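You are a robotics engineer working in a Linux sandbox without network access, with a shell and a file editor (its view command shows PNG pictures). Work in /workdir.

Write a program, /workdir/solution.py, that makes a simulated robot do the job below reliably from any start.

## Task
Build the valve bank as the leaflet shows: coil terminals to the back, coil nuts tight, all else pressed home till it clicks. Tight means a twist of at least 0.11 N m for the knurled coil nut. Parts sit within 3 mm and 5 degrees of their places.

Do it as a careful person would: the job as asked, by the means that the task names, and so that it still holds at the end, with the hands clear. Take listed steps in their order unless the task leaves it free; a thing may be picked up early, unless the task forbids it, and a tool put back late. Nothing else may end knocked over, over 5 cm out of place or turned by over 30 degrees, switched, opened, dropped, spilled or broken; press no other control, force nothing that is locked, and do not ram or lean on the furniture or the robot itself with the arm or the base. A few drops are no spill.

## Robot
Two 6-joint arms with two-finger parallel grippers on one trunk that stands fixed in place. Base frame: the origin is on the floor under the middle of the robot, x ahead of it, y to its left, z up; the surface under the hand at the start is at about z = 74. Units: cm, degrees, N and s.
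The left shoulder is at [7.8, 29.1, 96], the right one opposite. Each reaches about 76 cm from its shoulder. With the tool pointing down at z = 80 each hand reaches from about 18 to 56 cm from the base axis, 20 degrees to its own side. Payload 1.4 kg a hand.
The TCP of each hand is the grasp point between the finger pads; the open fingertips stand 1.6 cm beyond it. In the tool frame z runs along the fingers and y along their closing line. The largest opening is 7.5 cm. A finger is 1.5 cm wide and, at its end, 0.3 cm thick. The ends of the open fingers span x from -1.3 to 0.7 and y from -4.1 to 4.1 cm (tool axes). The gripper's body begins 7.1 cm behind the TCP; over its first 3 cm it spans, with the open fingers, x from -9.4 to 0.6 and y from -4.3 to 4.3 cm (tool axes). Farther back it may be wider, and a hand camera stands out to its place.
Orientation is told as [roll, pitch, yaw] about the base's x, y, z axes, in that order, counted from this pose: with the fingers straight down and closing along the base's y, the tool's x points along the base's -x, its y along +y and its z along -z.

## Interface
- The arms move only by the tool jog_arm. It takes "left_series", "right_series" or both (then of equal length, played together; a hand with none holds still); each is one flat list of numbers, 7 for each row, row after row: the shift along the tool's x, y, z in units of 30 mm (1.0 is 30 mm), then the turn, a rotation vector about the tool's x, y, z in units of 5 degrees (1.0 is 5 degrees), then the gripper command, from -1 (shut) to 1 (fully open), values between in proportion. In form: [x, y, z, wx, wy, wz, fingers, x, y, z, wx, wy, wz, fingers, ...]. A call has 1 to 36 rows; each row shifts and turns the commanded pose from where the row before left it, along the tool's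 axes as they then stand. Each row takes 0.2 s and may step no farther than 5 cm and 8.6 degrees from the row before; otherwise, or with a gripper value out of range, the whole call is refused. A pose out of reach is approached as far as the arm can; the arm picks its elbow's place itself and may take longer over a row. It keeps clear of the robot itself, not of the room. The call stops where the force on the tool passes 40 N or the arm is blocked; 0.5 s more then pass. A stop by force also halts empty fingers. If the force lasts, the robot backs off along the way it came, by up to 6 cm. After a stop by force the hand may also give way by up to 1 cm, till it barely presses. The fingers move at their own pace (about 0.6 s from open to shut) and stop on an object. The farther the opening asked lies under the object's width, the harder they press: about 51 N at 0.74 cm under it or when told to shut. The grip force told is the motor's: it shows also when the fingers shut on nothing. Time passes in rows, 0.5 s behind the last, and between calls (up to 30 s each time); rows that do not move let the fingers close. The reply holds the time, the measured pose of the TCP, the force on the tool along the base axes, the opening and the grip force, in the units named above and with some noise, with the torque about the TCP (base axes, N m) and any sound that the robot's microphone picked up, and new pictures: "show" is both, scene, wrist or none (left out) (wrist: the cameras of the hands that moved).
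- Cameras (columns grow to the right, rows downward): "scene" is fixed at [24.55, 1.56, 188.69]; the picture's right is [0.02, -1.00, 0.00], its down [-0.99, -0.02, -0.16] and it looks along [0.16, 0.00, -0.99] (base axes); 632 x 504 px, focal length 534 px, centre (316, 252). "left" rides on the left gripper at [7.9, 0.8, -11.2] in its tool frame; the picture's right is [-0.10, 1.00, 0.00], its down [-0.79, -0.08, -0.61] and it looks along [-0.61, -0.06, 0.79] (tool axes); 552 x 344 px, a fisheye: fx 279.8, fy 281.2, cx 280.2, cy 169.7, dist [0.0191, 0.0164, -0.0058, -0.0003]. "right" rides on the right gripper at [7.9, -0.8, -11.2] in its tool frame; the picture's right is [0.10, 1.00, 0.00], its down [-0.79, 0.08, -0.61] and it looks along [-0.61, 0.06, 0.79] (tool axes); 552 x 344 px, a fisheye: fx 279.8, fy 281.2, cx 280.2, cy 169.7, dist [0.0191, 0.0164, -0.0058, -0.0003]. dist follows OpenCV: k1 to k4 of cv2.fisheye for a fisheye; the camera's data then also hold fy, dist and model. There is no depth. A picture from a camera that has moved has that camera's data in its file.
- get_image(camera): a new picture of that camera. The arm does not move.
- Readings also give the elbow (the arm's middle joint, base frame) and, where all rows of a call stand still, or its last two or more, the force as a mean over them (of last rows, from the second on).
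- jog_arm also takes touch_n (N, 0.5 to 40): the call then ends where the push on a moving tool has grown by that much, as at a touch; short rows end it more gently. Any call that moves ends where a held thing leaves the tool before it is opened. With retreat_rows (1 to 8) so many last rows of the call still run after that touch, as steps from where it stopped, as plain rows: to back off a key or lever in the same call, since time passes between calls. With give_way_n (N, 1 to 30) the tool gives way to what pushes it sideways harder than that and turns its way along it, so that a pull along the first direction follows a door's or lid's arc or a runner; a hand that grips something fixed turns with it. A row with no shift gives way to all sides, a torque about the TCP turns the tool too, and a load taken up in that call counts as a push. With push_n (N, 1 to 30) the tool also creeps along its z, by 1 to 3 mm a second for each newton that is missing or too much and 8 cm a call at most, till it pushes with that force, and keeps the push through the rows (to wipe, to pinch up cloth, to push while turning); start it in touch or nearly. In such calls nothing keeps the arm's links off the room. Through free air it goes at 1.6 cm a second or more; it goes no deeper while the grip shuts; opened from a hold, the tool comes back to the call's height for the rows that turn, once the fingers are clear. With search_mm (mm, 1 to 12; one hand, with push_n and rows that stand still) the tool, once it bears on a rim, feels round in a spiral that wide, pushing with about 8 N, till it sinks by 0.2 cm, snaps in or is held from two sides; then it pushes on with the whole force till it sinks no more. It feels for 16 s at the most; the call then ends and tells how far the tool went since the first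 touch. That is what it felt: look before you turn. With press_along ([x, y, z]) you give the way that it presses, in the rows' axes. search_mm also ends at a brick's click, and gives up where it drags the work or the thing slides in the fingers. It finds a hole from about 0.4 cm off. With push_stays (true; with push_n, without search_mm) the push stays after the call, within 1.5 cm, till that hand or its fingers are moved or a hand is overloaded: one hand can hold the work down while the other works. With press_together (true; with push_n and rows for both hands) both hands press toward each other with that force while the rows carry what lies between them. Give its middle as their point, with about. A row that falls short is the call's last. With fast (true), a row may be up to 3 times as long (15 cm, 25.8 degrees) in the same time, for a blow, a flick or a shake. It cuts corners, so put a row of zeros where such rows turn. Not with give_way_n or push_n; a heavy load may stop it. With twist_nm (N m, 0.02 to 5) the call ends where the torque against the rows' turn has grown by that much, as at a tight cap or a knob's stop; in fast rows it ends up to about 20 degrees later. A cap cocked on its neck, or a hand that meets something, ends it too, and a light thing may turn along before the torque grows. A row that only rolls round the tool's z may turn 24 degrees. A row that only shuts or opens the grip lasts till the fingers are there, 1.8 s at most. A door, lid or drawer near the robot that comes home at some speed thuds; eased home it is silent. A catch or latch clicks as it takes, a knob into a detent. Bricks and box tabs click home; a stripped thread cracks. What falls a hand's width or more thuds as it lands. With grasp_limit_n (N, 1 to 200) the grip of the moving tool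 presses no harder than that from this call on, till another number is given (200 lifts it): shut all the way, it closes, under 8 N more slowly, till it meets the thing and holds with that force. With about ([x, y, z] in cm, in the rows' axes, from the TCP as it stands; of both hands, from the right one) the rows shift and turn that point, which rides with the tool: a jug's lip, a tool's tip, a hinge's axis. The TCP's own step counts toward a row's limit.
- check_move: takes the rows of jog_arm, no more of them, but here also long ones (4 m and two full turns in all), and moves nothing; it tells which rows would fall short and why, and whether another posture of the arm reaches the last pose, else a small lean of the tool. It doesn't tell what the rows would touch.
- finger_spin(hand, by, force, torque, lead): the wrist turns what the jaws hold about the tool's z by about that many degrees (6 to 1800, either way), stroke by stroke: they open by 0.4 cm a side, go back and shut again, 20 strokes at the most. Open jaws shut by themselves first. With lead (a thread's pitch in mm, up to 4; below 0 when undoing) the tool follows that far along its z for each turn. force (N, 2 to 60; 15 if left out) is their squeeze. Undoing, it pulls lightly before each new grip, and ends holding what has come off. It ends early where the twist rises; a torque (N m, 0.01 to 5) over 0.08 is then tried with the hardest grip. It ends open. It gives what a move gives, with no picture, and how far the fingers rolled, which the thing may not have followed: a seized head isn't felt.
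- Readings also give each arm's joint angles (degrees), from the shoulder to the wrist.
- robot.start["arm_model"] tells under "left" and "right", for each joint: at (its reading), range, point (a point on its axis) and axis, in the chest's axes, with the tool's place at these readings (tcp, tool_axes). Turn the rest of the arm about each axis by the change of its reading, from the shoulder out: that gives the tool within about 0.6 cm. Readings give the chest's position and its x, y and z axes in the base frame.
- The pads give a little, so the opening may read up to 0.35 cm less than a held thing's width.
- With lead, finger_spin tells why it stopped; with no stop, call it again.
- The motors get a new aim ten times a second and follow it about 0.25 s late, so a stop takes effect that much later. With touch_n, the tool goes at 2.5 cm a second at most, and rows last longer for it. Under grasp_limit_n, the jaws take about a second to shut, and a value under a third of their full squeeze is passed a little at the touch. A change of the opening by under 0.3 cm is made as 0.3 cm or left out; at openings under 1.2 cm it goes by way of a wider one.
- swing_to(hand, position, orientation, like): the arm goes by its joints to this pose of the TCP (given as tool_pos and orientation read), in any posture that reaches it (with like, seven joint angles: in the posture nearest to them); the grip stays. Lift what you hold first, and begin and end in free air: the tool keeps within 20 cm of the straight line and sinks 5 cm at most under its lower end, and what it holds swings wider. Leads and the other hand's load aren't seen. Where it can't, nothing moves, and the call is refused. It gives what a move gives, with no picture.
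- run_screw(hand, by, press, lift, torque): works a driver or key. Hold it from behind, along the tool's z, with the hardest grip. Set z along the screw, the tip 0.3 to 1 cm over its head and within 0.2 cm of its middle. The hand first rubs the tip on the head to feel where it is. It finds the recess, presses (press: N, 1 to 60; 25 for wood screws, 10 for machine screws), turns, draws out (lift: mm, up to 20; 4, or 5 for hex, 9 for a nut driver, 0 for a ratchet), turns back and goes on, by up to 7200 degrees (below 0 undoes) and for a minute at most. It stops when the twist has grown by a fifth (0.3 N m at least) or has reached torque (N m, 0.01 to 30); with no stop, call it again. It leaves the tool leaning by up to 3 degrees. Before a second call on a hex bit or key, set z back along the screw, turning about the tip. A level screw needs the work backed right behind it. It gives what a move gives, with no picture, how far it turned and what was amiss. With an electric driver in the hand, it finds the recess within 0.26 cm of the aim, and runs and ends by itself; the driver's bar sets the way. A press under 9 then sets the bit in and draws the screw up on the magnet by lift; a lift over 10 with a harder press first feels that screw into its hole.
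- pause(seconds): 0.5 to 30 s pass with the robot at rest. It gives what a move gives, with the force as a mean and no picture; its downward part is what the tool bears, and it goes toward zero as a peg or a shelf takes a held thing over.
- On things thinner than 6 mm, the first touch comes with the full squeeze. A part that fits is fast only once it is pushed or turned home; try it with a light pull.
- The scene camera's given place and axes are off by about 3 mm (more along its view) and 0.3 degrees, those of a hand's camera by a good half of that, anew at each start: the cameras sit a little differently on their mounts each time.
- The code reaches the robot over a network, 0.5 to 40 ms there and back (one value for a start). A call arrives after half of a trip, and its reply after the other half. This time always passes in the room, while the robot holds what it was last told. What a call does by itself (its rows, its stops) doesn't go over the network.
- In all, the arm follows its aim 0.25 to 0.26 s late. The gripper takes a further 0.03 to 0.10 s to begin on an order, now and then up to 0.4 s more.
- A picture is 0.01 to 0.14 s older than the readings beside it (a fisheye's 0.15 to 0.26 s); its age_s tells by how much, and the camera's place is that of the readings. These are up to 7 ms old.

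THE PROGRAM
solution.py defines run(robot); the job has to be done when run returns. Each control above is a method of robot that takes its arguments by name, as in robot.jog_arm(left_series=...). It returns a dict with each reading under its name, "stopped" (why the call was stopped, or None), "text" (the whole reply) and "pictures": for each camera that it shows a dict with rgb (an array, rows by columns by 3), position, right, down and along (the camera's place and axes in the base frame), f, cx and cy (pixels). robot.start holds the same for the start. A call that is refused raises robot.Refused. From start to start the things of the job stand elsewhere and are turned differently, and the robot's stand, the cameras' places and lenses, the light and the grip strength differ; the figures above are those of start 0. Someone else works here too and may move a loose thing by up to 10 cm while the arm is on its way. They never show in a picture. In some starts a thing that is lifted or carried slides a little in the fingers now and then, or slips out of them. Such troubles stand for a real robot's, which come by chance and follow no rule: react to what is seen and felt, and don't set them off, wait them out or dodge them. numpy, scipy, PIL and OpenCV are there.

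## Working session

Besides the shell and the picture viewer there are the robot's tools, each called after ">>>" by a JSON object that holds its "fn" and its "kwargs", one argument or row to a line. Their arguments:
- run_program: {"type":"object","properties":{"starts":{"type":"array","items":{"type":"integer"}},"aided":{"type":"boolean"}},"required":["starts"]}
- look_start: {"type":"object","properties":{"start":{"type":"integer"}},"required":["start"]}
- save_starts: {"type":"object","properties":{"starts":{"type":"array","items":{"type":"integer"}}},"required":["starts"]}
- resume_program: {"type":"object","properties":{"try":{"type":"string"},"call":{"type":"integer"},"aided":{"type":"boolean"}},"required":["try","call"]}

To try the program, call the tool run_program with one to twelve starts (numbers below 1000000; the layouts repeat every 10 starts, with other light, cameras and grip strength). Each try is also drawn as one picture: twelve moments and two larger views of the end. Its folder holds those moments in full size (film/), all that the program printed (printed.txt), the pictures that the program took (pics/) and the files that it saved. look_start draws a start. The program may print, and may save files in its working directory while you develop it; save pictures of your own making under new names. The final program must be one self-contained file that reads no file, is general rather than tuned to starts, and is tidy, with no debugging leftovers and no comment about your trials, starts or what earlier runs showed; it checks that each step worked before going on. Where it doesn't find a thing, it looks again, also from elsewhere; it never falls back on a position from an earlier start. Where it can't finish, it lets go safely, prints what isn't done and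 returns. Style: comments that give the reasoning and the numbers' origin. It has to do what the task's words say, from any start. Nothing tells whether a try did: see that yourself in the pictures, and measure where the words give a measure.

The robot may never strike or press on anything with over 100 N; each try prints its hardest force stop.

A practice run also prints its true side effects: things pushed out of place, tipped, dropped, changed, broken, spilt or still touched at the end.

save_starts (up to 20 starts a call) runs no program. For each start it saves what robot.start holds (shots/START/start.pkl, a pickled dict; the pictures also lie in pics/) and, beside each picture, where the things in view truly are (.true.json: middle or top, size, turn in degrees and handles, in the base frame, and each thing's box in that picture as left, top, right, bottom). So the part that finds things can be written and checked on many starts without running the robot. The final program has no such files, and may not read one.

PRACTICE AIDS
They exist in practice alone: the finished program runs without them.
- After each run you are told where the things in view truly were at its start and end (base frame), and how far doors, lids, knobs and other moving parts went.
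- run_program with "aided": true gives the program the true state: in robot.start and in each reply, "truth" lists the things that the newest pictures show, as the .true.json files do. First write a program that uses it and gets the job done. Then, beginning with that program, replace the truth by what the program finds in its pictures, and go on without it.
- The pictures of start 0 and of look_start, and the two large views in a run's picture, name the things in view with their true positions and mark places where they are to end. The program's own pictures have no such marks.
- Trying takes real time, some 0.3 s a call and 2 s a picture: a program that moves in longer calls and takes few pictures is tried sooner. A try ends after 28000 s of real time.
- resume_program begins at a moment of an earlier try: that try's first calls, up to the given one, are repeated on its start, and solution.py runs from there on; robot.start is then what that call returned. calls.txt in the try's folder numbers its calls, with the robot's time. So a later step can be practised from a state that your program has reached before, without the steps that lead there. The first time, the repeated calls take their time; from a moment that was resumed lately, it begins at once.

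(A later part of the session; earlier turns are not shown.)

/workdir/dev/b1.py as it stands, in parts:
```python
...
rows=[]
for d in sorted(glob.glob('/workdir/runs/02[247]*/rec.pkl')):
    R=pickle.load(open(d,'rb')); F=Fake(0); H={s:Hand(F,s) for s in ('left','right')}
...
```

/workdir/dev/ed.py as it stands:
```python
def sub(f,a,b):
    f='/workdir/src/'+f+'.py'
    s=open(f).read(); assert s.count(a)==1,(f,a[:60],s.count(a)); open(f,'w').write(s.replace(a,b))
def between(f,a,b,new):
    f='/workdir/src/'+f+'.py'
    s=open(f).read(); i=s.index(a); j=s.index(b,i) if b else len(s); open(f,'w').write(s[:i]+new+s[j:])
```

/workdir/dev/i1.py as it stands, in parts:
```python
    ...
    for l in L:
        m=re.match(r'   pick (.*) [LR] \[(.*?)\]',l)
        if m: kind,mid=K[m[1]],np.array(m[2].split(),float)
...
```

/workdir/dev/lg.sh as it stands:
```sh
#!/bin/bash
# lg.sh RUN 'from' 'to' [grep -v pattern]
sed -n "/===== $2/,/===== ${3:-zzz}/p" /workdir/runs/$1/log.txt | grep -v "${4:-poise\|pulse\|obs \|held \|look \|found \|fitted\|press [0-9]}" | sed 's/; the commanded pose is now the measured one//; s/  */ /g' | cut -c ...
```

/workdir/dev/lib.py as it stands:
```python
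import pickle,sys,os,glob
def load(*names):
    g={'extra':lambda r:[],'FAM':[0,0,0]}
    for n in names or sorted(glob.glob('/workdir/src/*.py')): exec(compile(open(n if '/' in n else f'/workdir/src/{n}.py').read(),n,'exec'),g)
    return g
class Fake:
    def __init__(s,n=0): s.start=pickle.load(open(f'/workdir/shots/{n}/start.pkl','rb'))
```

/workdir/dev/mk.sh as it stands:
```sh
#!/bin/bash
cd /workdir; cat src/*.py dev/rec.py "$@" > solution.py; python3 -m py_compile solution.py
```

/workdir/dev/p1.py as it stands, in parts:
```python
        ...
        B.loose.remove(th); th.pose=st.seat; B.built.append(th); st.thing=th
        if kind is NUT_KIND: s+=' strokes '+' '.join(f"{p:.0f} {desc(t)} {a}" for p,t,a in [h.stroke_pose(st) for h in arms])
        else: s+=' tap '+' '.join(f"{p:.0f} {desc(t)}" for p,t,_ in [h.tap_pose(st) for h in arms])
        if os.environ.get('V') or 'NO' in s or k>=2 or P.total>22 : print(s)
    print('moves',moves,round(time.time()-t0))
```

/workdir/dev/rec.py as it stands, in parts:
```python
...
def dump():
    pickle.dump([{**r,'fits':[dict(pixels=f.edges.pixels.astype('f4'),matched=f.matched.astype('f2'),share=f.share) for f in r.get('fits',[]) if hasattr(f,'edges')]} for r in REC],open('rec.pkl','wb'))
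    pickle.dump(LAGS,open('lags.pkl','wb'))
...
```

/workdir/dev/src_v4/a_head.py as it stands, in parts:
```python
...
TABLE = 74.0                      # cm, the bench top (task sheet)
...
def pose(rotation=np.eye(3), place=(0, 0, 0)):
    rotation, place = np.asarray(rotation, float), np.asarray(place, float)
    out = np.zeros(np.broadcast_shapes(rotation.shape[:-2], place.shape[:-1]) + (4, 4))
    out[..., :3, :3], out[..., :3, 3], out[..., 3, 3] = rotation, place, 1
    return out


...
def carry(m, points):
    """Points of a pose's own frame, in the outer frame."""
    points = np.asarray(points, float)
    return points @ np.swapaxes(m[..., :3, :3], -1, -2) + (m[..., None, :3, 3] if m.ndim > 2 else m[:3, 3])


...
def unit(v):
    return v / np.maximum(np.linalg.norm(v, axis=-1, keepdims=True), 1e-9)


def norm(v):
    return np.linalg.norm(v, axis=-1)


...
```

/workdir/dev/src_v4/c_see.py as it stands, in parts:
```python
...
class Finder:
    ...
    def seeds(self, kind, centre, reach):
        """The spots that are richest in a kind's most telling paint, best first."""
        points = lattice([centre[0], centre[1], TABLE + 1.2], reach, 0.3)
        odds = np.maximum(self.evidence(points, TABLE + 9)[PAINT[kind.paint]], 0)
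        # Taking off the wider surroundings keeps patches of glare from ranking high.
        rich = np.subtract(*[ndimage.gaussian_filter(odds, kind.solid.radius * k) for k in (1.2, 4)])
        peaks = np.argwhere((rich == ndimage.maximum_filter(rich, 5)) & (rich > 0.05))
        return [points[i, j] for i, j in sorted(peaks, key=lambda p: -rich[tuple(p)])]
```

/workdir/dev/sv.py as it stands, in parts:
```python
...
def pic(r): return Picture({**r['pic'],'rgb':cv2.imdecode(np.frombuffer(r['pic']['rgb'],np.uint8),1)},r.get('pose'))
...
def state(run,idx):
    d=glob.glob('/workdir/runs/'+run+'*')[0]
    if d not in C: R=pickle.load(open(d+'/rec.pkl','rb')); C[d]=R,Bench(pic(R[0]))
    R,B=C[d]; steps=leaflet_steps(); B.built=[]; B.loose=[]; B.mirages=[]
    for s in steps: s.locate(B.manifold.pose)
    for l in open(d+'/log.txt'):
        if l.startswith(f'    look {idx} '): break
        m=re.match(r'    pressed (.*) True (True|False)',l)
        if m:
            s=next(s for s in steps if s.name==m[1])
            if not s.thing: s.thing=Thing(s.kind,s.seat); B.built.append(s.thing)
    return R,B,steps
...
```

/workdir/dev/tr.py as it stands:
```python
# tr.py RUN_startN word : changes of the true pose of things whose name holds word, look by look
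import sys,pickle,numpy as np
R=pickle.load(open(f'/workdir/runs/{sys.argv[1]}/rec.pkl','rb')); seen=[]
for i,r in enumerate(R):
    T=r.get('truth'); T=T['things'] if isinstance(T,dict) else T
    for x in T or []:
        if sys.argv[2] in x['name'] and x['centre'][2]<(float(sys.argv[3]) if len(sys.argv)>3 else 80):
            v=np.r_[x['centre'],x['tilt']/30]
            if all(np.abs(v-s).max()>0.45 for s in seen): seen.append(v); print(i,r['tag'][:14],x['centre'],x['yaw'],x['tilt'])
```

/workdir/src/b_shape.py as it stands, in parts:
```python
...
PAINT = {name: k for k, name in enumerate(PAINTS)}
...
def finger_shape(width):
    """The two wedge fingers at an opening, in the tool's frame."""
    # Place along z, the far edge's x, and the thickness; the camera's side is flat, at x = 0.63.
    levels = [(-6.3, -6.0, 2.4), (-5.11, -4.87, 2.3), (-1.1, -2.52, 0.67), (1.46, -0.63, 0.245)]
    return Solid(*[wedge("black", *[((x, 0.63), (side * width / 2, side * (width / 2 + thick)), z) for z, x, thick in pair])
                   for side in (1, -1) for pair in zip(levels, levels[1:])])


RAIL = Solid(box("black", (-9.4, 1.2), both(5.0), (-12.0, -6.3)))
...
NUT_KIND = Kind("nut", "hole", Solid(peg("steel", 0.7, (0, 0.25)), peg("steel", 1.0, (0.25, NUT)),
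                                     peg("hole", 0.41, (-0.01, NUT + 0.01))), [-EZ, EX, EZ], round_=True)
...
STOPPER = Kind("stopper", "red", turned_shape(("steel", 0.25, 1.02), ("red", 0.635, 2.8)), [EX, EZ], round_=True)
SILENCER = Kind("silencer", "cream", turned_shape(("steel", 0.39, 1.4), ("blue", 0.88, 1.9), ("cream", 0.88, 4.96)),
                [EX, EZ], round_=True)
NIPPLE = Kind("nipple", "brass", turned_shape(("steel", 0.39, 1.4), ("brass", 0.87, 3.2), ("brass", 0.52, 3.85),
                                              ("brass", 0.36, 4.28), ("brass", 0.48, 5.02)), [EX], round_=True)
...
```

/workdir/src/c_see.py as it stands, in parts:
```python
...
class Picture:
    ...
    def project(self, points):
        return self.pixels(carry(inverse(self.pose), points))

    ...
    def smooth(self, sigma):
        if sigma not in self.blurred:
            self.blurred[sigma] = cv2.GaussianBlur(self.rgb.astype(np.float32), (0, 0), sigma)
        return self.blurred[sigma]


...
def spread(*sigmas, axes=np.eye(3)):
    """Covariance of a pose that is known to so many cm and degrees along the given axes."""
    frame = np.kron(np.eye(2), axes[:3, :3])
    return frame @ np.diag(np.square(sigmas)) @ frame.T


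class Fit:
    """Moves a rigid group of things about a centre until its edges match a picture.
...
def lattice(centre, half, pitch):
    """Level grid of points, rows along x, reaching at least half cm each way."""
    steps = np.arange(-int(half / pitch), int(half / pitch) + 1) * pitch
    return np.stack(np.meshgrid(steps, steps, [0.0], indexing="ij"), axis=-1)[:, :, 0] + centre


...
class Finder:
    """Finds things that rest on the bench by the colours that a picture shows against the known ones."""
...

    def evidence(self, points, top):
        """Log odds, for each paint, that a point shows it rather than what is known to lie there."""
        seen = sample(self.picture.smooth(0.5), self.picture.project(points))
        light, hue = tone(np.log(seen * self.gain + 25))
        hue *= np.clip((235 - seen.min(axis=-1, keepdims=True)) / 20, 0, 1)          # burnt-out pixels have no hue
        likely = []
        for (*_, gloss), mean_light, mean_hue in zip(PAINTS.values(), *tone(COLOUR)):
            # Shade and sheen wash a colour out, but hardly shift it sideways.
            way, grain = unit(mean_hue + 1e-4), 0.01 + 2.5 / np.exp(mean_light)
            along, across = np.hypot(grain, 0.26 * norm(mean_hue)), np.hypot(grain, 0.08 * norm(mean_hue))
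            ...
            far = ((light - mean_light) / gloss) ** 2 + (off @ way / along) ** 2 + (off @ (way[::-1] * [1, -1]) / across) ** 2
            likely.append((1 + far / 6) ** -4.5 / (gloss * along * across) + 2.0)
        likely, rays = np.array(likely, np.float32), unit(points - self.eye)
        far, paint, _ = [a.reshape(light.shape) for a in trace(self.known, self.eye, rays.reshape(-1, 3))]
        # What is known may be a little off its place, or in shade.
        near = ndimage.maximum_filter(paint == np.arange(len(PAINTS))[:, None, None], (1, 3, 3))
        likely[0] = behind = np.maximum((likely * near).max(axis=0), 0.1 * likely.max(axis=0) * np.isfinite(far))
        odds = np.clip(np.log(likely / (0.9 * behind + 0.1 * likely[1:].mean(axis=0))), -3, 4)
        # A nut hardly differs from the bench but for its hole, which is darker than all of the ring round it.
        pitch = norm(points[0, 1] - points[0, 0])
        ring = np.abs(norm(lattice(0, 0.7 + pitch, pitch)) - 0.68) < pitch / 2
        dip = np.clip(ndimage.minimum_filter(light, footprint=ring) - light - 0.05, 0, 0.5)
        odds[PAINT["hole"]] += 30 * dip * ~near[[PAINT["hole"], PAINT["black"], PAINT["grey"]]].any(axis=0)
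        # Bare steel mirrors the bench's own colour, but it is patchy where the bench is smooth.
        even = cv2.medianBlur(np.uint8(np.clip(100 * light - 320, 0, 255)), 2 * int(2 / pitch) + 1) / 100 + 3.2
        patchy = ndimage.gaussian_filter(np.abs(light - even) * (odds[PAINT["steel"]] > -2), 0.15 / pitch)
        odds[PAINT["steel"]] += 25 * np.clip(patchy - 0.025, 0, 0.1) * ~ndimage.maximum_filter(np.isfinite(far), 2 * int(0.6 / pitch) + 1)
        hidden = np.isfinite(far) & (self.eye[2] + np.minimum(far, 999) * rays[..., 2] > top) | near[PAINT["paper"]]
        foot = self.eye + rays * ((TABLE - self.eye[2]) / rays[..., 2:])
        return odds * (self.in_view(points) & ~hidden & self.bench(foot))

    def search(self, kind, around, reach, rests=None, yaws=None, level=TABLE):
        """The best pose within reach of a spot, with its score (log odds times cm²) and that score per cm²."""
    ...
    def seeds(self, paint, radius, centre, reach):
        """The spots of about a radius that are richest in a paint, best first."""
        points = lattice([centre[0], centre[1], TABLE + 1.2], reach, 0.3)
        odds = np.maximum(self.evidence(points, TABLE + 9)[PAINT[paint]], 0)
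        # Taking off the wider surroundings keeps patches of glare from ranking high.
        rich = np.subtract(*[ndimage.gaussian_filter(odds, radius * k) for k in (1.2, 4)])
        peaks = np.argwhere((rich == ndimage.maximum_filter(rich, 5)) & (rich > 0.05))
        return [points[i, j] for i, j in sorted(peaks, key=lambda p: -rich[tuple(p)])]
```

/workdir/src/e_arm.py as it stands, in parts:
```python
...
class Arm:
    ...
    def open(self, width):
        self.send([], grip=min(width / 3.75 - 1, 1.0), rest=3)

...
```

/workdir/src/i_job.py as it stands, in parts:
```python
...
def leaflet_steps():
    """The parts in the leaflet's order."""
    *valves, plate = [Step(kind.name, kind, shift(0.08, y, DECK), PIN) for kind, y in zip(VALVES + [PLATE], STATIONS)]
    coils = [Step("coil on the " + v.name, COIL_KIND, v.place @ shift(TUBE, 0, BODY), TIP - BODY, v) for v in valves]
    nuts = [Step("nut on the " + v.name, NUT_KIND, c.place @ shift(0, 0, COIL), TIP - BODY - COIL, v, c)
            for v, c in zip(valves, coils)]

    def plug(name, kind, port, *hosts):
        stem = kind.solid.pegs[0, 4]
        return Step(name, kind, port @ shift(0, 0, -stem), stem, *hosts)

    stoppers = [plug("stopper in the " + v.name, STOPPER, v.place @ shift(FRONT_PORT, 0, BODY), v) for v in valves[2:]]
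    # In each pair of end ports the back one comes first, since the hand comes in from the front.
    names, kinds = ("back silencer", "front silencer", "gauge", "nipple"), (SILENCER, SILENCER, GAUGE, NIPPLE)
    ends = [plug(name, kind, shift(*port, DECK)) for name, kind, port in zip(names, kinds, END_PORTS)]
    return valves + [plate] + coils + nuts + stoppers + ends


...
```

```bash
cd /workdir && W=150 dev/lg.sh 028_start0 'stopper in the yellow' 'stopper in the orange' 'poise\|pulse\|held \|found \|lower\|later\|obs \|touch\|press \|fitted' | head -70; python3 dev/tr.py 028_start0 stopper
```

```text
===== stopper in the yellow valve 1378.3 2553.6 1425
 pick stopper R [ 38.57 -30.56 74.63] lean 10.0 yaw -104.93 w 1.27 $ 0.0 26.71 False False
 look 187 pick stopper 2568.7
 rest 0 13.26 3.79 0.66 67
 rest 1 6.91 2.37 0.52 82
 find stopper [-0.18 -0.18 -0. ] 0
 pick stopper R [ 38.41 -30.71 74.63] lean 10.0 yaw -106.82 w 1.27 $ 0.01 26.72 False False
 look 188 pick stopper 2573.0
 grasp stopper width 1.17 1.27 51.2 [ 0.08 -0.06 0.16 0.38 -0.64 -0.08]
 look 189 pick stopper 2580.8
 look 190 put 2588.2
 pick stopper R [ 35.75 -14.24 74.63] lean 50.0 yaw -44.05 w 1.27 $ 2.48 10.8 True False
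 look 191 pick stopper 2601.2
 rest 0 18.42 3.41 0.62 78
 find stopper [-0.74 0.55 0. ] 0
 pick stopper R [ 35.07 -13.71 74.63] lean 10.0 yaw -43.82 w 1.27 $ 0.0 26.71 False False
 look 192 pick stopper 2607.7
 rest 0 11.87 3.76 0.74 70
 rest 1 6.67 2.4 0.53 84
 find stopper [ 0.55 -0.55 0. ] 0
 pick stopper R [ 35.46 -14.2 74.63] lean 40.0 yaw -45.26 w 1.27 $ 1.0 11.19 True False
 look 193 pick stopper 2613.4
 rest 0 14.07 3.29 0.68 89
 find stopper [-0.55 0.55 0. ] 0
 pick stopper R [ 34.96 -13.67 74.63] lean 40.0 yaw -44.21 w 1.27 $ 1.0 30.35 False False
 look 194 pick stopper 2617.7
 grasp stopper width 1.13 1.27 50.9 [ 0.28 -0.05 0.08 1.15 -0.29 -0.67]
 look 195 pick stopper 2626.1
 look 196 put 2639.8
 pick stopper L [28.8 -7.37 74.63] lean 50.0 yaw -75.0 w 1.27 $ 2.48 10.8 True False
 look 197 pick stopper 2666.2
 rest 0 19.88 3.85 0.8 64
 find stopper [ 0. -0.55 0. ] 0
 pick stopper R [28.65 -7.33 74.63] lean 40.0 yaw 104.17 w 1.27 $ 1.72 11.91 True False
 look 198 pick stopper 2687.2
 rest 0 16.04 3.55 0.63 86
 find stopper [ 0.18 -0.37 0. ] 0
 pick stopper L [28.77 -7.82 74.63] lean 50.0 yaw -76.17 w 1.27 $ 2.48 10.8 True False
 look 199 pick stopper 2707.7
 rest 0 20.2 3.99 0.76 75
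 find stopper [0. 0.18 0. ] 0
 pick stopper L [28.68 -7.44 74.63] lean 50.0 yaw -74.98 w 1.27 $ 2.48 33.3 False False
 look 200 pick stopper 2711.9
 grasp stopper width 1.13 1.27 50.8 [ 0.02 -0.11 -0.07 0.55 -0.77 -0.35]
 look 201 pick stopper 2720.2
 look 202 put 2725.9
 pick stopper R [29.32 -7.82 74.63] lean 50.0 yaw 119.92 w 1.27 $ 2.48 10.8 True False
 look 203 pick stopper 2759.1
 rest 0 19.89 3.93 0.56 69
 find stopper [ 0. -0.18 0. ] 0
 pick stopper L [29.32 -7.95 74.63] lean 50.0 yaw -60.45 w 1.27 $ 2.48 10.8 True False
 look 204 pick stopper 2785.1
 rest 0 18.85 3.78 0.77 72
 find stopper [0. 0.18 0. ] 0
 pick stopper R [29.23 -7.68 74.63] lean 50.0 yaw 122.09 w 1.27 $ 2.49 10.81 True False
 look 205 pick stopper 2811.4
 rest 0 20.03 3.93 0.6 71
 find stopper [ 0. -0.18 0. ] 0
 pick stopper R [29.31 -7.91 74.63] lean 50.0 yaw 119.88 w 1.27 $ 2.48 33.24 False False
 look 206 pick stopper 2815.9
 grasp stopper width 1.13 1.27 50.4 [-0.23 0.19 0.06 -0.75 -0.99 0.9 ]
 look 207 pick stopper 2825.3
 look 208 put 2832.4
 pick stopper L [35.88 -7.43 74.63] lean 50.0 yaw -89.86 w 1.27 $ 2.48 10.8 True False
 look 209 pick stopper 2859.3
 rest 0 18.74 3.76 0.75 71
 find stopper [0. 0.18 0. ] 0
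 pick stopper R [35.8 -7.03 74.63] lean 50.0 yaw 89.74 w 1.27 $ 5.48 13.8 True False
 look 210 pick stopper 2879.9
 rest 0 18.05 3.59 0.67 69
0 survey [39.0, -30.4, 74.6] -105.0 90
0 survey [62.7, -32.1, 74.6] 152.0 90
190 put [36.1, -13.7, 76.9] 51.0 90
191 pick stopper [36.0, -13.9, 74.7] -134.0 90
196 put [29.3, -6.4, 76.9] -173.0 89
197 pick stopper [29.0, -6.5, 74.7] -165.0 90
207 pick stopper [29.5, -6.8, 74.7] -150.0 90
208 put [36.3, -6.4, 77.0] -179.0 90
209 pick stopper [36.3, -6.4, 74.6] -180.0 90
214 put [29.5, -6.9, 76.7] -148.0 90
238 put [36.7, -14.0, 77.3] -157.0 91
239 pick stopper [36.8, -13.7, 74.7] 31.0 90
```

```bash
cd /workdir && PYTHONPATH=dev python3 - <<'E'
from ed import *
sub('c_see','''    def evidence(self, points, top):
        """Log odds, for each paint, that a point shows it rather than what is known to lie there."""''','''    def evidence(self, points, top, kind):
        """Log odds, for each paint, that a point shows it on a kind of thing rather than what is known to lie there."""''')
between('c_see','''        # A nut hardly differs from the bench but''','''        hidden = np.isfinite(far) &''','''        if kind is NUT_KIND:
            # A nut hardly differs from the bench but for its hole, which is darker than all of the ring round it.
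            pitch = norm(points[0, 1] - points[0, 0])
            ring = np.abs(norm(lattice(0, 0.7 + pitch, pitch)) - 0.68) < pitch / 2
            dip = np.clip(ndimage.minimum_filter(light, footprint=ring) - light - 0.05, 0, 0.5)
            odds[PAINT["hole"]] += 30 * dip * ~near[[PAINT["hole"], PAINT["black"], PAINT["grey"]]].any(axis=0)
            # On its edge it mirrors the bench's own colour, but is patchy where the bench is smooth.
            even = cv2.medianBlur(np.uint8(np.clip(100 * light - 320, 0, 255)), 2 * int(2 / pitch) + 1) / 100 + 3.2
            patchy = ndimage.gaussian_filter(np.abs(light - even) * (odds[PAINT["steel"]] > -2), 0.15 / pitch)
            bare = ~ndimage.maximum_filter(np.isfinite(far), 2 * int(0.6 / pitch) + 1)
            odds[PAINT["steel"]] += 25 * np.clip(patchy - 0.025, 0, 0.1) * bare
''')
E
grep -n "evidence(\|seeds(" src/*.py
```

```text
src/c_see.py:190:    def evidence(self, points, top, kind):
src/c_see.py:243:            odds = self.evidence(lattice(centre, half + reach, pitch), level + 0.8 * height)[used]
src/c_see.py:277:    def seeds(self, paint, radius, centre, reach):
src/c_see.py:280:        odds = np.maximum(self.evidence(points, TABLE + 9)[PAINT[paint]], 0)
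src/f_room.py:103:        spots = finder.seeds(kind.paint, kind.solid.radius, centre, reach)[:5 * count + 2]
src/f_room.py:138:        spots = self.finder.seeds(paint, kind.solid.radius, self.manifold.pose[:3, 3] + [4, 0, 0], 60)
src/i_job.py:96:                spots = [spot] if reach < 3 else [s for p in (kind.paint, "steel") for s in finder.seeds(p, kind.solid.radius, spot, reach)[:2]]
```

```bash
cd /workdir && PYTHONPATH=dev python3 - <<'E'
from ed import *
between('c_see','''        if kind is NUT_KIND:
            # A nut hardly differs''','''            even = cv2.medianBlur''','''        # A nut hardly differs from the bench but for its hole, which is darker than all of the ring round it.
        pitch = norm(points[0, 1] - points[0, 0])
        ring = np.abs(norm(lattice(0, 0.7 + pitch, pitch)) - 0.68) < pitch / 2
        dip = np.clip(ndimage.minimum_filter(light, footprint=ring) - light - 0.05, 0, 0.5)
        odds[PAINT["hole"]] += 30 * dip * ~near[[PAINT["hole"], PAINT["black"], PAINT["grey"]]].any(axis=0)
        if kind is NUT_KIND:
            # On its edge it mirrors the bench's own colour, but is patchy where the bench is smooth.
''')
sub('c_see','level + 0.8 * height)[used]','level + 0.8 * height, kind)[used]')
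sub('c_see','''    def seeds(self, paint, radius, centre, reach):
        """The spots of about a radius that are richest in a paint, best first."""''','''    def seeds(self, kind, paint, centre, reach):
        """The spots of about a kind's size that are richest in a paint, best first."""''')
sub('c_see','self.evidence(points, TABLE + 9)','self.evidence(points, TABLE + 9, kind)')
sub('c_see','gaussian_filter(odds, radius * k)','gaussian_filter(odds, kind.solid.radius * k)')
sub('f_room','finder.seeds(kind.paint, kind.solid.radius, centre, reach)','finder.seeds(kind, kind.paint, centre, reach)')
sub('f_room','self.finder.seeds(paint, kind.solid.radius, ','self.finder.seeds(kind, paint, ')
sub('i_job','finder.seeds(p, kind.solid.radius, spot, reach)','finder.seeds(kind, p, spot, reach)')
E
dev/mk.sh; cat > dev/o1.py <<'E'
# stem direction of lying stoppers in the pick looks
from sv import *
np.set_printoptions(precision=2)
kind={'stopper':STOPPER,'nipple':NIPPLE,'silencer':SILENCER}[os.environ.get('K','stopper')]
cov=lambda p:(np.abs(p[...,0]-54)<36)&(np.abs(p[...,1]+10)<58); out=[]
for d in sorted(sum([glob.glob('/workdir/runs/'+a+'*/rec.pkl') for a in sys.argv[1:]],[])):
    R=pickle.load(open(d,'rb'))
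    for l in open(d.replace('rec.pkl','log.txt')):
        m=re.match(r'   pick (.*) [LR] \[(.*?)\]',l)
        if m: name,mid=m[1],np.array(m[2].split(),float)
        if l.startswith('    look'): k=int(l.split()[1])
        if l.startswith('      find '+kind.name) and k<len(R) and R[k]['tag'].startswith('pick') and mid[2]<75:
            r=R[k]; P=pic(r); F=Finder(P,[(finger_shape(r['width']),r['tool']),(RAIL,r['tool'])],cov)
            s,m,p=F.search(kind,mid,2.0,[0]); yaw=np.degrees(np.arctan2(*(p[:3,:3]@kind.rests[0][:3,:3].T)[1::-1,0]))
            s2,m2,p2=F.search(kind,mid,2.0,[0],yaws=yaw+180+np.array([-15,0,15]))
            f=[Fit(P,[(kind.solid,q)],F.known,carry(q,kind.solid.middle),spread(0.3,0.3,0.4,1,1,8),7,2.5) for q in (p,p2)]
            facing=p[:3,2]@unit(P.pose[:3,3]-mid)
            out.append((d.split('/')[-2],k,s,s2,f[0].share,f[0].count,f[1].share,f[1].count,facing,P.project(mid),np.degrees(np.arctan2(p[1,2],p[0,2]))))
            o=out[-1]; print(f"{o[0]} {k} dir {o[-1]:.0f} s {s:.1f}/{s2:.1f} sh {o[4]:.2f}({o[5]})/{o[6]:.2f}({o[7]}) cap-to-cam {facing:.2f} {mid[:2].round()}",flush=True)
pickle.dump(out,open('o1.pkl','wb'))
E
cd dev; timeout 570 python3 o1.py 028_start0 028_start1 028_start7 027
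```

```text
027_start4 186 dir -105 s 11.8/7.2 sh 0.60(69)/0.58(67) cap-to-cam 0.03 [ 68. -35.]
027_start4 190 dir -90 s 14.9/11.4 sh 0.81(63)/0.66(89) cap-to-cam 0.86 [ 36. -18.]
027_start4 207 dir -45 s 9.5/6.7 sh 0.66(85)/0.46(72) cap-to-cam -0.74 [ 61. -53.]
027_start4 211 dir 120 s 16.2/12.9 sh 1.00(49)/0.59(79) cap-to-cam 0.92 [ 36. -18.]
027_start5 176 dir 75 s 6.4/5.5 sh 0.44(61)/0.56(60) cap-to-cam 0.30 [ 58. -17.]
027_start5 180 dir -75 s 16.2/13.3 sh 0.98(53)/0.64(79) cap-to-cam 0.91 [ 34. -14.]
027_start5 187 dir 105 s 18.7/13.6 sh 0.95(46)/0.62(71) cap-to-cam 0.92 [ 38. -21.]
027_start6 181 dir 120 s 17.0/13.0 sh 0.89(46)/0.59(73) cap-to-cam 0.92 [ 40. -41.]
027_start6 187 dir -75 s 13.7/7.3 sh 0.72(64)/0.54(64) cap-to-cam 0.06 [ 64. -55.]
027_start6 191 dir -90 s 15.2/11.9 sh 0.96(50)/0.64(76) cap-to-cam 0.92 [ 36. -14.]
027_start8 431 dir 150 s 12.1/10.2 sh 0.77(61)/0.59(89) cap-to-cam 0.80 [ 63. -56.]
027_start8 443 dir 165 s 11.5/10.0 sh 0.88(60)/0.61(88) cap-to-cam 0.85 [ 55. -63.]
028_start0 187 dir 75 s 11.0/7.9 sh 0.66(67)/0.53(76) cap-to-cam 0.57 [ 39. -31.]
028_start0 191 dir 135 s 16.8/14.0 sh 0.98(49)/0.64(76) cap-to-cam 0.92 [ 36. -14.]
028_start0 192 dir 135 s 9.9/6.6 sh 0.64(70)/0.56(75) cap-to-cam 0.53 [ 35. -14.]
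028_start0 193 dir 135 s 13.3/10.2 sh 0.89(60)/0.64(89) cap-to-cam 0.85 [ 35. -14.]
028_start0 197 dir -75 s 15.8/10.8 sh 0.52(60)/0.68(41) cap-to-cam -0.92 [29. -7.]
028_start0 198 dir -75 s 15.6/11.6 sh 0.85(60)/0.62(86) cap-to-cam 0.85 [29. -7.]
028_start0 199 dir 105 s 15.0/14.4 sh 0.58(45)/0.67(70) cap-to-cam 0.92 [29. -8.]
028_start0 203 dir -60 s 18.4/14.3 sh 0.92(45)/0.57(68) cap-to-cam 0.92 [29. -8.]
028_start0 204 dir -60 s 14.1/12.4 sh 0.70(73)/0.73(45) cap-to-cam -0.91 [29. -8.]
028_start0 205 dir -60 s 19.0/14.9 sh 0.92(44)/0.61(73) cap-to-cam 0.91 [29. -8.]
028_start0 209 dir 90 s 14.0/11.8 sh 0.73(47)/0.76(69) cap-to-cam 0.91 [36. -7.]
028_start0 210 dir -90 s 15.1/11.6 sh 1.00(47)/0.67(69) cap-to-cam 0.92 [36. -7.]
028_start0 211 dir 90 s 14.3/12.3 sh 0.76(49)/0.73(72) cap-to-cam 0.92 [36. -8.]
028_start0 215 dir -60 s 18.9/14.5 sh 0.90(44)/0.59(69) cap-to-cam 0.92 [29. -8.]
028_start0 216 dir -60 s 13.7/11.8 sh 0.68(67)/0.86(44) cap-to-cam -0.92 [29. -8.]
028_start0 217 dir -60 s 19.1/14.6 sh 0.90(47)/0.58(69) cap-to-cam 0.92 [29. -8.]
028_start0 222 dir -90 s 14.1/10.6 sh 0.91(60)/0.59(89) cap-to-cam 0.85 [36. -7.]
028_start0 223 dir 90 s 13.2/12.1 sh 0.74(47)/0.68(72) cap-to-cam 0.91 [36. -8.]
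028_start0 224 dir -90 s 15.3/11.2 sh 0.98(46)/0.66(72) cap-to-cam 0.91 [36. -7.]
028_start0 225 dir 90 s 14.2/12.1 sh 0.74(47)/0.73(70) cap-to-cam 0.92 [36. -8.]
028_start0 226 dir -90 s 14.3/10.9 sh 0.85(59)/0.62(85) cap-to-cam 0.84 [36. -7.]
028_start0 235 dir -30 s 10.0/6.8 sh 0.66(84)/0.68(68) cap-to-cam -0.73 [ 62. -32.]
028_start0 239 dir 120 s 13.4/9.7 sh 0.84(60)/0.61(89) cap-to-cam 0.84 [ 36. -14.]
028_start1 207 dir -45 s 9.4/7.1 sh 0.54(73)/0.53(71) cap-to-cam -0.53 [ 51. -27.]
028_start1 211 dir 105 s 18.7/14.3 sh 0.71(44)/0.46(65) cap-to-cam 0.92 [ 36. -28.]
028_start1 212 dir 105 s 10.5/6.2 sh 0.69(64)/0.64(51) cap-to-cam -0.12 [ 36. -28.]
028_start1 213 dir 105 s 14.9/11.2 sh 0.87(59)/0.55(87) cap-to-cam 0.86 [ 36. -28.]
028_start1 217 dir 90 s 16.2/13.6 sh 0.50(43)/0.60(68) cap-to-cam 0.92 [ 36. -27.]
028_start1 218 dir -90 s 13.4/10.4 sh 0.84(56)/0.65(81) cap-to-cam 0.85 [ 36. -28.]
028_start1 219 dir 90 s 15.8/12.8 sh 0.53(42)/0.60(68) cap-to-cam 0.92 [ 36. -28.]
028_start1 223 dir -120 s 12.0/10.9 sh 1.00(41)/0.58(60) cap-to-cam 0.92 [36.  0.]
028_start1 224 dir 60 s 14.7/13.5 sh 0.76(46)/0.75(73) cap-to-cam 0.92 [36.  0.]
028_start1 225 dir -120 s 9.5/6.6 sh 0.84(55)/0.66(70) cap-to-cam 0.14 [36.  1.]
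028_start1 228 dir -120 s 15.1/12.2 sh 1.00(44)/0.65(70) cap-to-cam 0.92 [36.  1.]
028_start1 229 dir 60 s 15.1/13.7 sh 0.75(47)/0.80(71) cap-to-cam 0.92 [36.  0.]
028_start1 230 dir -120 s 14.5/11.9 sh 1.00(44)/0.63(68) cap-to-cam 0.92 [36.  1.]
028_start1 231 dir 60 s 16.2/14.2 sh 0.77(47)/0.83(71) cap-to-cam 0.92 [36.  0.]
028_start1 235 dir -120 s 14.2/11.5 sh 1.00(44)/0.64(68) cap-to-cam 0.92 [36.  0.]
028_start1 236 dir 60 s 15.8/13.6 sh 0.75(45)/0.80(70) cap-to-cam 0.92 [36. -0.]
028_start1 237 dir -120 s 13.6/11.3 sh 1.00(44)/0.63(68) cap-to-cam 0.92 [36.  0.]
028_start1 243 dir -90 s 13.2/10.3 sh 0.79(59)/0.55(85) cap-to-cam 0.84 [37. -8.]
028_start1 244 dir 75 s 16.8/13.3 sh 0.76(44)/0.79(70) cap-to-cam 0.93 [36. -9.]
028_start1 245 dir -105 s 14.3/11.7 sh 0.78(45)/0.61(70) cap-to-cam 0.91 [36. -9.]
028_start1 246 dir 75 s 13.5/11.4 sh 0.77(44)/0.73(71) cap-to-cam 0.92 [36. -9.]
028_start1 247 dir -90 s 14.0/12.1 sh 0.75(47)/0.57(69) cap-to-cam 0.90 [36. -8.]
028_start1 248 dir 75 s 13.4/11.0 sh 0.75(45)/0.79(72) cap-to-cam 0.92 [36. -9.]
028_start1 250 dir -90 s 13.9/10.8 sh 0.85(59)/0.65(84) cap-to-cam 0.85 [37. -8.]
028_start1 251 dir 75 s 13.5/11.3 sh 0.74(47)/0.78(68) cap-to-cam 0.92 [36. -9.]
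028_start1 252 dir -90 s 13.2/10.8 sh 0.87(60)/0.65(87) cap-to-cam 0.85 [36. -8.]
028_start1 253 dir 75 s 14.2/11.8 sh 0.78(47)/0.76(67) cap-to-cam 0.92 [36. -9.]
028_start1 254 dir -105 s 13.5/10.7 sh 0.87(60)/0.66(87) cap-to-cam 0.84 [36. -9.]
028_start1 255 dir 75 s 13.9/11.5 sh 0.77(47)/0.75(70) cap-to-cam 0.92 [36. -9.]
028_start1 257 dir -90 s 13.9/10.9 sh 0.85(60)/0.60(85) cap-to-cam 0.85 [37. -8.]
028_start1 258 dir 75 s 13.7/11.7 sh 0.77(46)/0.82(70) cap-to-cam 0.92 [36. -9.]
028_start1 259 dir -90 s 13.4/10.7 sh 0.83(59)/0.64(85) cap-to-cam 0.84 [36. -9.]
028_start1 260 dir 90 s 14.1/12.0 sh 0.73(45)/0.74(70) cap-to-cam 0.90 [36. -9.]
028_start1 261 dir -105 s 13.8/12.0 sh 0.82(44)/0.62(71) cap-to-cam 0.91 [36. -9.]
028_start1 262 dir 75 s 13.7/11.2 sh 0.73(45)/0.70(69) cap-to-cam 0.91 [36. -9.]
028_start1 264 dir -90 s 14.2/10.9 sh 0.86(59)/0.61(85) cap-to-cam 0.85 [37. -8.]
028_start1 265 dir 75 s 14.4/11.9 sh 0.76(46)/0.79(73) cap-to-cam 0.92 [36. -9.]
028_start1 266 dir -105 s 15.7/11.8 sh 0.96(45)/0.62(71) cap-to-cam 0.91 [36. -9.]
028_start1 267 dir 75 s 13.9/11.6 sh 0.74(44)/0.76(69) cap-to-cam 0.92 [36. -9.]
028_start1 268 dir -105 s 14.6/11.2 sh 0.95(44)/0.63(68) cap-to-cam 0.91 [36. -9.]
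028_start1 269 dir 75 s 13.3/10.9 sh 0.78(45)/0.72(72) cap-to-cam 0.92 [36. -9.]
028_start1 271 dir -90 s 13.4/10.4 sh 0.79(59)/0.61(85) cap-to-cam 0.84 [37. -8.]
028_start1 272 dir 75 s 14.4/11.8 sh 0.73(46)/0.74(73) cap-to-cam 0.92 [36. -9.]
028_start1 273 dir -105 s 14.7/11.7 sh 0.95(45)/0.63(66) cap-to-cam 0.91 [36. -9.]
028_start1 274 dir 75 s 13.6/11.2 sh 0.79(45)/0.72(73) cap-to-cam 0.91 [36. -9.]
028_start1 275 dir -105 s 14.6/12.3 sh 0.95(44)/0.62(67) cap-to-cam 0.91 [36. -9.]
028_start1 276 dir 75 s 13.4/11.4 sh 0.78(45)/0.74(69) cap-to-cam 0.92 [36. -9.]
028_start1 278 dir -90 s 14.0/11.1 sh 0.90(59)/0.66(85) cap-to-cam 0.85 [37. -8.]
028_start1 279 dir 75 s 14.2/11.7 sh 0.76(44)/0.77(68) cap-to-cam 0.92 [36. -9.]
028_start1 280 dir -105 s 15.2/11.6 sh 0.95(44)/0.61(70) cap-to-cam 0.91 [36. -9.]
028_start1 281 dir 75 s 13.3/11.0 sh 0.76(45)/0.70(70) cap-to-cam 0.91 [36. -9.]
028_start1 282 dir -105 s 13.2/10.7 sh 0.83(59)/0.61(87) cap-to-cam 0.84 [36. -9.]
028_start1 283 dir 75 s 13.1/11.0 sh 0.72(47)/0.76(69) cap-to-cam 0.92 [36. -9.]
028_start1 285 dir -90 s 13.1/10.4 sh 0.83(60)/0.58(85) cap-to-cam 0.84 [37. -8.]
028_start1 286 dir -105 s 8.9/6.2 sh 0.65(69)/0.52(71) cap-to-cam 0.51 [36. -9.]
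028_start1 287 dir -90 s 13.6/11.4 sh 0.90(59)/0.65(87) cap-to-cam 0.84 [36. -8.]
028_start1 291 dir -45 s 12.7/10.5 sh 0.84(72)/0.82(46) cap-to-cam -0.91 [36. -7.]
028_start1 357 dir 165 s 9.4/8.1 sh 0.71(69)/0.55(71) cap-to-cam 0.59 [ 37. -46.]
028_start1 358 dir 165 s 13.0/11.3 sh 0.92(60)/0.68(83) cap-to-cam 0.86 [ 37. -46.]
028_start1 362 dir 75 s 14.3/13.0 sh 0.73(45)/0.79(68) cap-to-cam 0.91 [ 36. -21.]
028_start1 363 dir -105 s 14.1/11.2 sh 1.00(45)/0.63(68) cap-to-cam 0.92 [ 36. -21.]
028_start1 364 dir 75 s 13.8/12.3 sh 0.75(44)/0.73(67) cap-to-cam 0.91 [ 36. -21.]
028_start1 368 dir -90 s 14.2/11.2 sh 0.98(45)/0.61(69) cap-to-cam 0.92 [ 36. -21.]
028_start1 369 dir 90 s 14.7/12.5 sh 0.72(45)/0.59(68) cap-to-cam 0.91 [ 36. -21.]
028_start1 370 dir -90 s 14.8/11.5 sh 1.00(44)/0.64(67) cap-to-cam 0.92 [ 36. -21.]
028_start1 374 dir 90 s 14.6/12.4 sh 0.79(59)/0.77(86) cap-to-cam 0.92 [ 37. -21.]
028_start1 375 dir -90 s 14.7/11.3 sh 1.00(47)/0.64(68) cap-to-cam 0.92 [ 38. -20.]
028_start1 376 dir 90 s 14.9/12.7 sh 0.55(45)/0.73(70) cap-to-cam 0.91 [ 38. -20.]
028_start1 380 dir -90 s 14.6/11.7 sh 0.94(47)/0.63(71) cap-to-cam 0.92 [ 36. -21.]
028_start1 381 dir 90 s 15.4/13.3 sh 0.76(44)/0.76(68) cap-to-cam 0.92 [ 36. -21.]
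028_start1 382 dir -90 s 14.0/11.2 sh 1.00(45)/0.63(68) cap-to-cam 0.92 [ 36. -21.]
028_start1 386 dir 90 s 14.7/13.0 sh 0.72(47)/0.68(73) cap-to-cam 0.91 [ 36. -21.]
028_start1 387 dir -90 s 14.3/10.6 sh 0.93(44)/0.61(69) cap-to-cam 0.92 [ 36. -21.]
028_start1 388 dir 90 s 15.0/13.0 sh 0.73(47)/0.72(73) cap-to-cam 0.91 [ 36. -21.]
028_start1 393 dir -90 s 15.1/11.5 sh 0.97(47)/0.63(70) cap-to-cam 0.91 [ 36. -20.]
028_start1 394 dir 90 s 14.6/13.0 sh 0.75(44)/0.74(68) cap-to-cam 0.91 [ 36. -21.]
028_start1 395 dir -90 s 14.5/11.3 sh 0.99(44)/0.63(65) cap-to-cam 0.92 [ 36. -21.]
028_start1 399 dir 90 s 14.9/13.2 sh 0.82(72)/0.77(93) cap-to-cam 0.92 [ 38. -21.]
028_start1 400 dir -90 s 14.5/11.6 sh 1.00(47)/0.63(69) cap-to-cam 0.91 [ 38. -19.]
028_start1 401 dir 90 s 14.5/12.2 sh 0.71(44)/0.66(68) cap-to-cam 0.92 [ 38. -19.]
028_start1 405 dir -90 s 14.9/11.4 sh 0.91(46)/0.64(68) cap-to-cam 0.92 [ 36. -21.]
028_start1 406 dir 90 s 15.8/13.4 sh 0.74(44)/0.71(67) cap-to-cam 0.92 [ 36. -21.]
028_start1 407 dir -90 s 15.0/11.6 sh 0.99(44)/0.63(65) cap-to-cam 0.92 [ 36. -21.]
028_start1 415 dir 180 s 9.4/7.3 sh 0.74(69)/0.52(74) cap-to-cam 0.60 [ 34. -18.]
028_start1 419 dir 105 s 17.9/13.2 sh 0.87(49)/0.52(73) cap-to-cam 0.92 [ 36. -21.]
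028_start1 420 dir 105 s 13.0/11.8 sh 0.85(80)/0.79(56) cap-to-cam -0.85 [ 36. -20.]
028_start1 421 dir 105 s 14.1/11.2 sh 0.87(60)/0.57(88) cap-to-cam 0.85 [ 36. -20.]
028_start1 422 dir 105 s 12.6/11.8 sh 0.82(81)/0.86(59) cap-to-cam -0.86 [ 36. -20.]
028_start1 426 dir 90 s 17.3/12.4 sh 0.84(47)/0.51(73) cap-to-cam 0.91 [ 36. -21.]
028_start1 427 dir 90 s 12.3/10.6 sh 0.77(67)/0.90(44) cap-to-cam -0.92 [ 36. -20.]
028_start1 428 dir 90 s 9.7/6.5 sh 0.79(55)/0.61(69) cap-to-cam 0.12 [ 36. -20.]
028_start7 212 dir 75 s 10.4/6.4 sh 0.54(67)/0.56(71) cap-to-cam 0.33 [ 64. -41.]
028_start7 215 dir 120 s 12.1/10.0 sh 0.46(59)/0.51(85) cap-to-cam 0.83 [ 64. -56.]
028_start7 216 dir 120 s 8.5/5.1 sh 0.52(76)/0.41(76) cap-to-cam -0.03 [ 64. -55.]
028_start7 217 dir 120 s 12.1/9.2 sh 0.55(60)/0.43(88) cap-to-cam 0.84 [ 63. -56.]
028_start7 221 dir 120 s 8.6/6.2 sh 0.71(71)/0.57(69) cap-to-cam -0.57 [ 36. -21.]
028_start7 222 dir 120 s 15.5/12.2 sh 1.00(47)/0.64(72) cap-to-cam 0.92 [ 37. -22.]
028_start7 236 dir 75 s 9.9/5.8 sh 0.61(65)/0.63(67) cap-to-cam 0.14 [ 63. -42.]
028_start7 240 dir 150 s 14.7/12.1 sh 1.00(44)/0.50(68) cap-to-cam 0.92 [36. -6.]
028_start7 241 dir 150 s 10.1/7.5 sh 0.67(68)/0.53(72) cap-to-cam 0.54 [36. -6.]
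028_start7 242 dir 150 s 12.5/10.4 sh 0.97(60)/0.65(88) cap-to-cam 0.85 [36. -6.]
028_start7 246 dir -30 s 13.9/9.7 sh 0.69(64)/0.80(43) cap-to-cam -0.91 [36.  7.]
028_start7 247 dir -30 s 12.2/8.3 sh 0.76(65)/0.51(67) cap-to-cam 0.56 [36.  7.]
028_start7 251 dir -90 s 14.6/10.9 sh 0.69(55)/0.57(79) cap-to-cam 0.92 [ 36. -21.]
```

```bash
cd /workdir; wc -l src/*.py; ls dev; ls -d runs/* 2>/dev/null | tail -5; ls
```

```text
    75 src/a_head.py
   188 src/b_shape.py
   284 src/c_see.py
   385 src/e_arm.py
   140 src/f_room.py
   251 src/g_plan.py
   525 src/h_hand.py
   358 src/i_job.py
  2206 total
b1.py
base0.py
blk.npy
cal003.pkl
cal003b.pkl
cam.py
ck.py
deck.py
dims.py
e1.py
e10.py
e11.py
e12.py
e2.py
e20.py
e21.py
e22.py
e23.py
e3.py
e30.py
e31.py
e32.py
e4.py
e7.py
e8.py
e9.py
ed.py
eng.py
f1.py
f2.py
f3.py
fg.py
i1.py
kin.py
lay0.pkl
lay0b.pkl
lay1.pkl
lay1b.pkl
lay2.pkl
lay2b.pkl
lay3.pkl
lay3b.pkl
lay4.pkl
lay4b.pkl
lay5.pkl
lay5b.pkl
lay6.pkl
lay6b.pkl
lay7.pkl
lay7b.pkl
lay8.pkl
lay8b.pkl
lay9.pkl
lay9b.pkl
lg.sh
lib.py
mans.pkl
masks.pkl
md.pkl
md2.pkl
mk.sh
models.py
mont.py
n1.py
n2.py
n3.py
n4.py
ncases.pkl
o1.pkl
o1.py
or.py
p1.py
p2.py
p3.py
p4.py
p5.py
p6.py
paints.pkl
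pd.py
pf.py
plot.py
pr.py
rec.py
rect.py
rv.py
s1.py
s10.py
s2.py
s3.py
s4.py
s5.py
s6.py
s7.py
s8.py
s9.py
show.py
sl.py
src_v1
src_v2
src_v3
src_v4
st.py
sv.py
t1.py
t2.py
t3.py
t4.py
t5.py
t6.py
t7.py
t8.py
tr.py
undef.py
viz.py
w1.py
x.py
zoom.py
runs/027_start8
runs/028_start0
runs/028_start1
runs/028_start7
runs/028_start8
__pycache__
dev
pics
runs
shots
solution.py
src
start0
v
```

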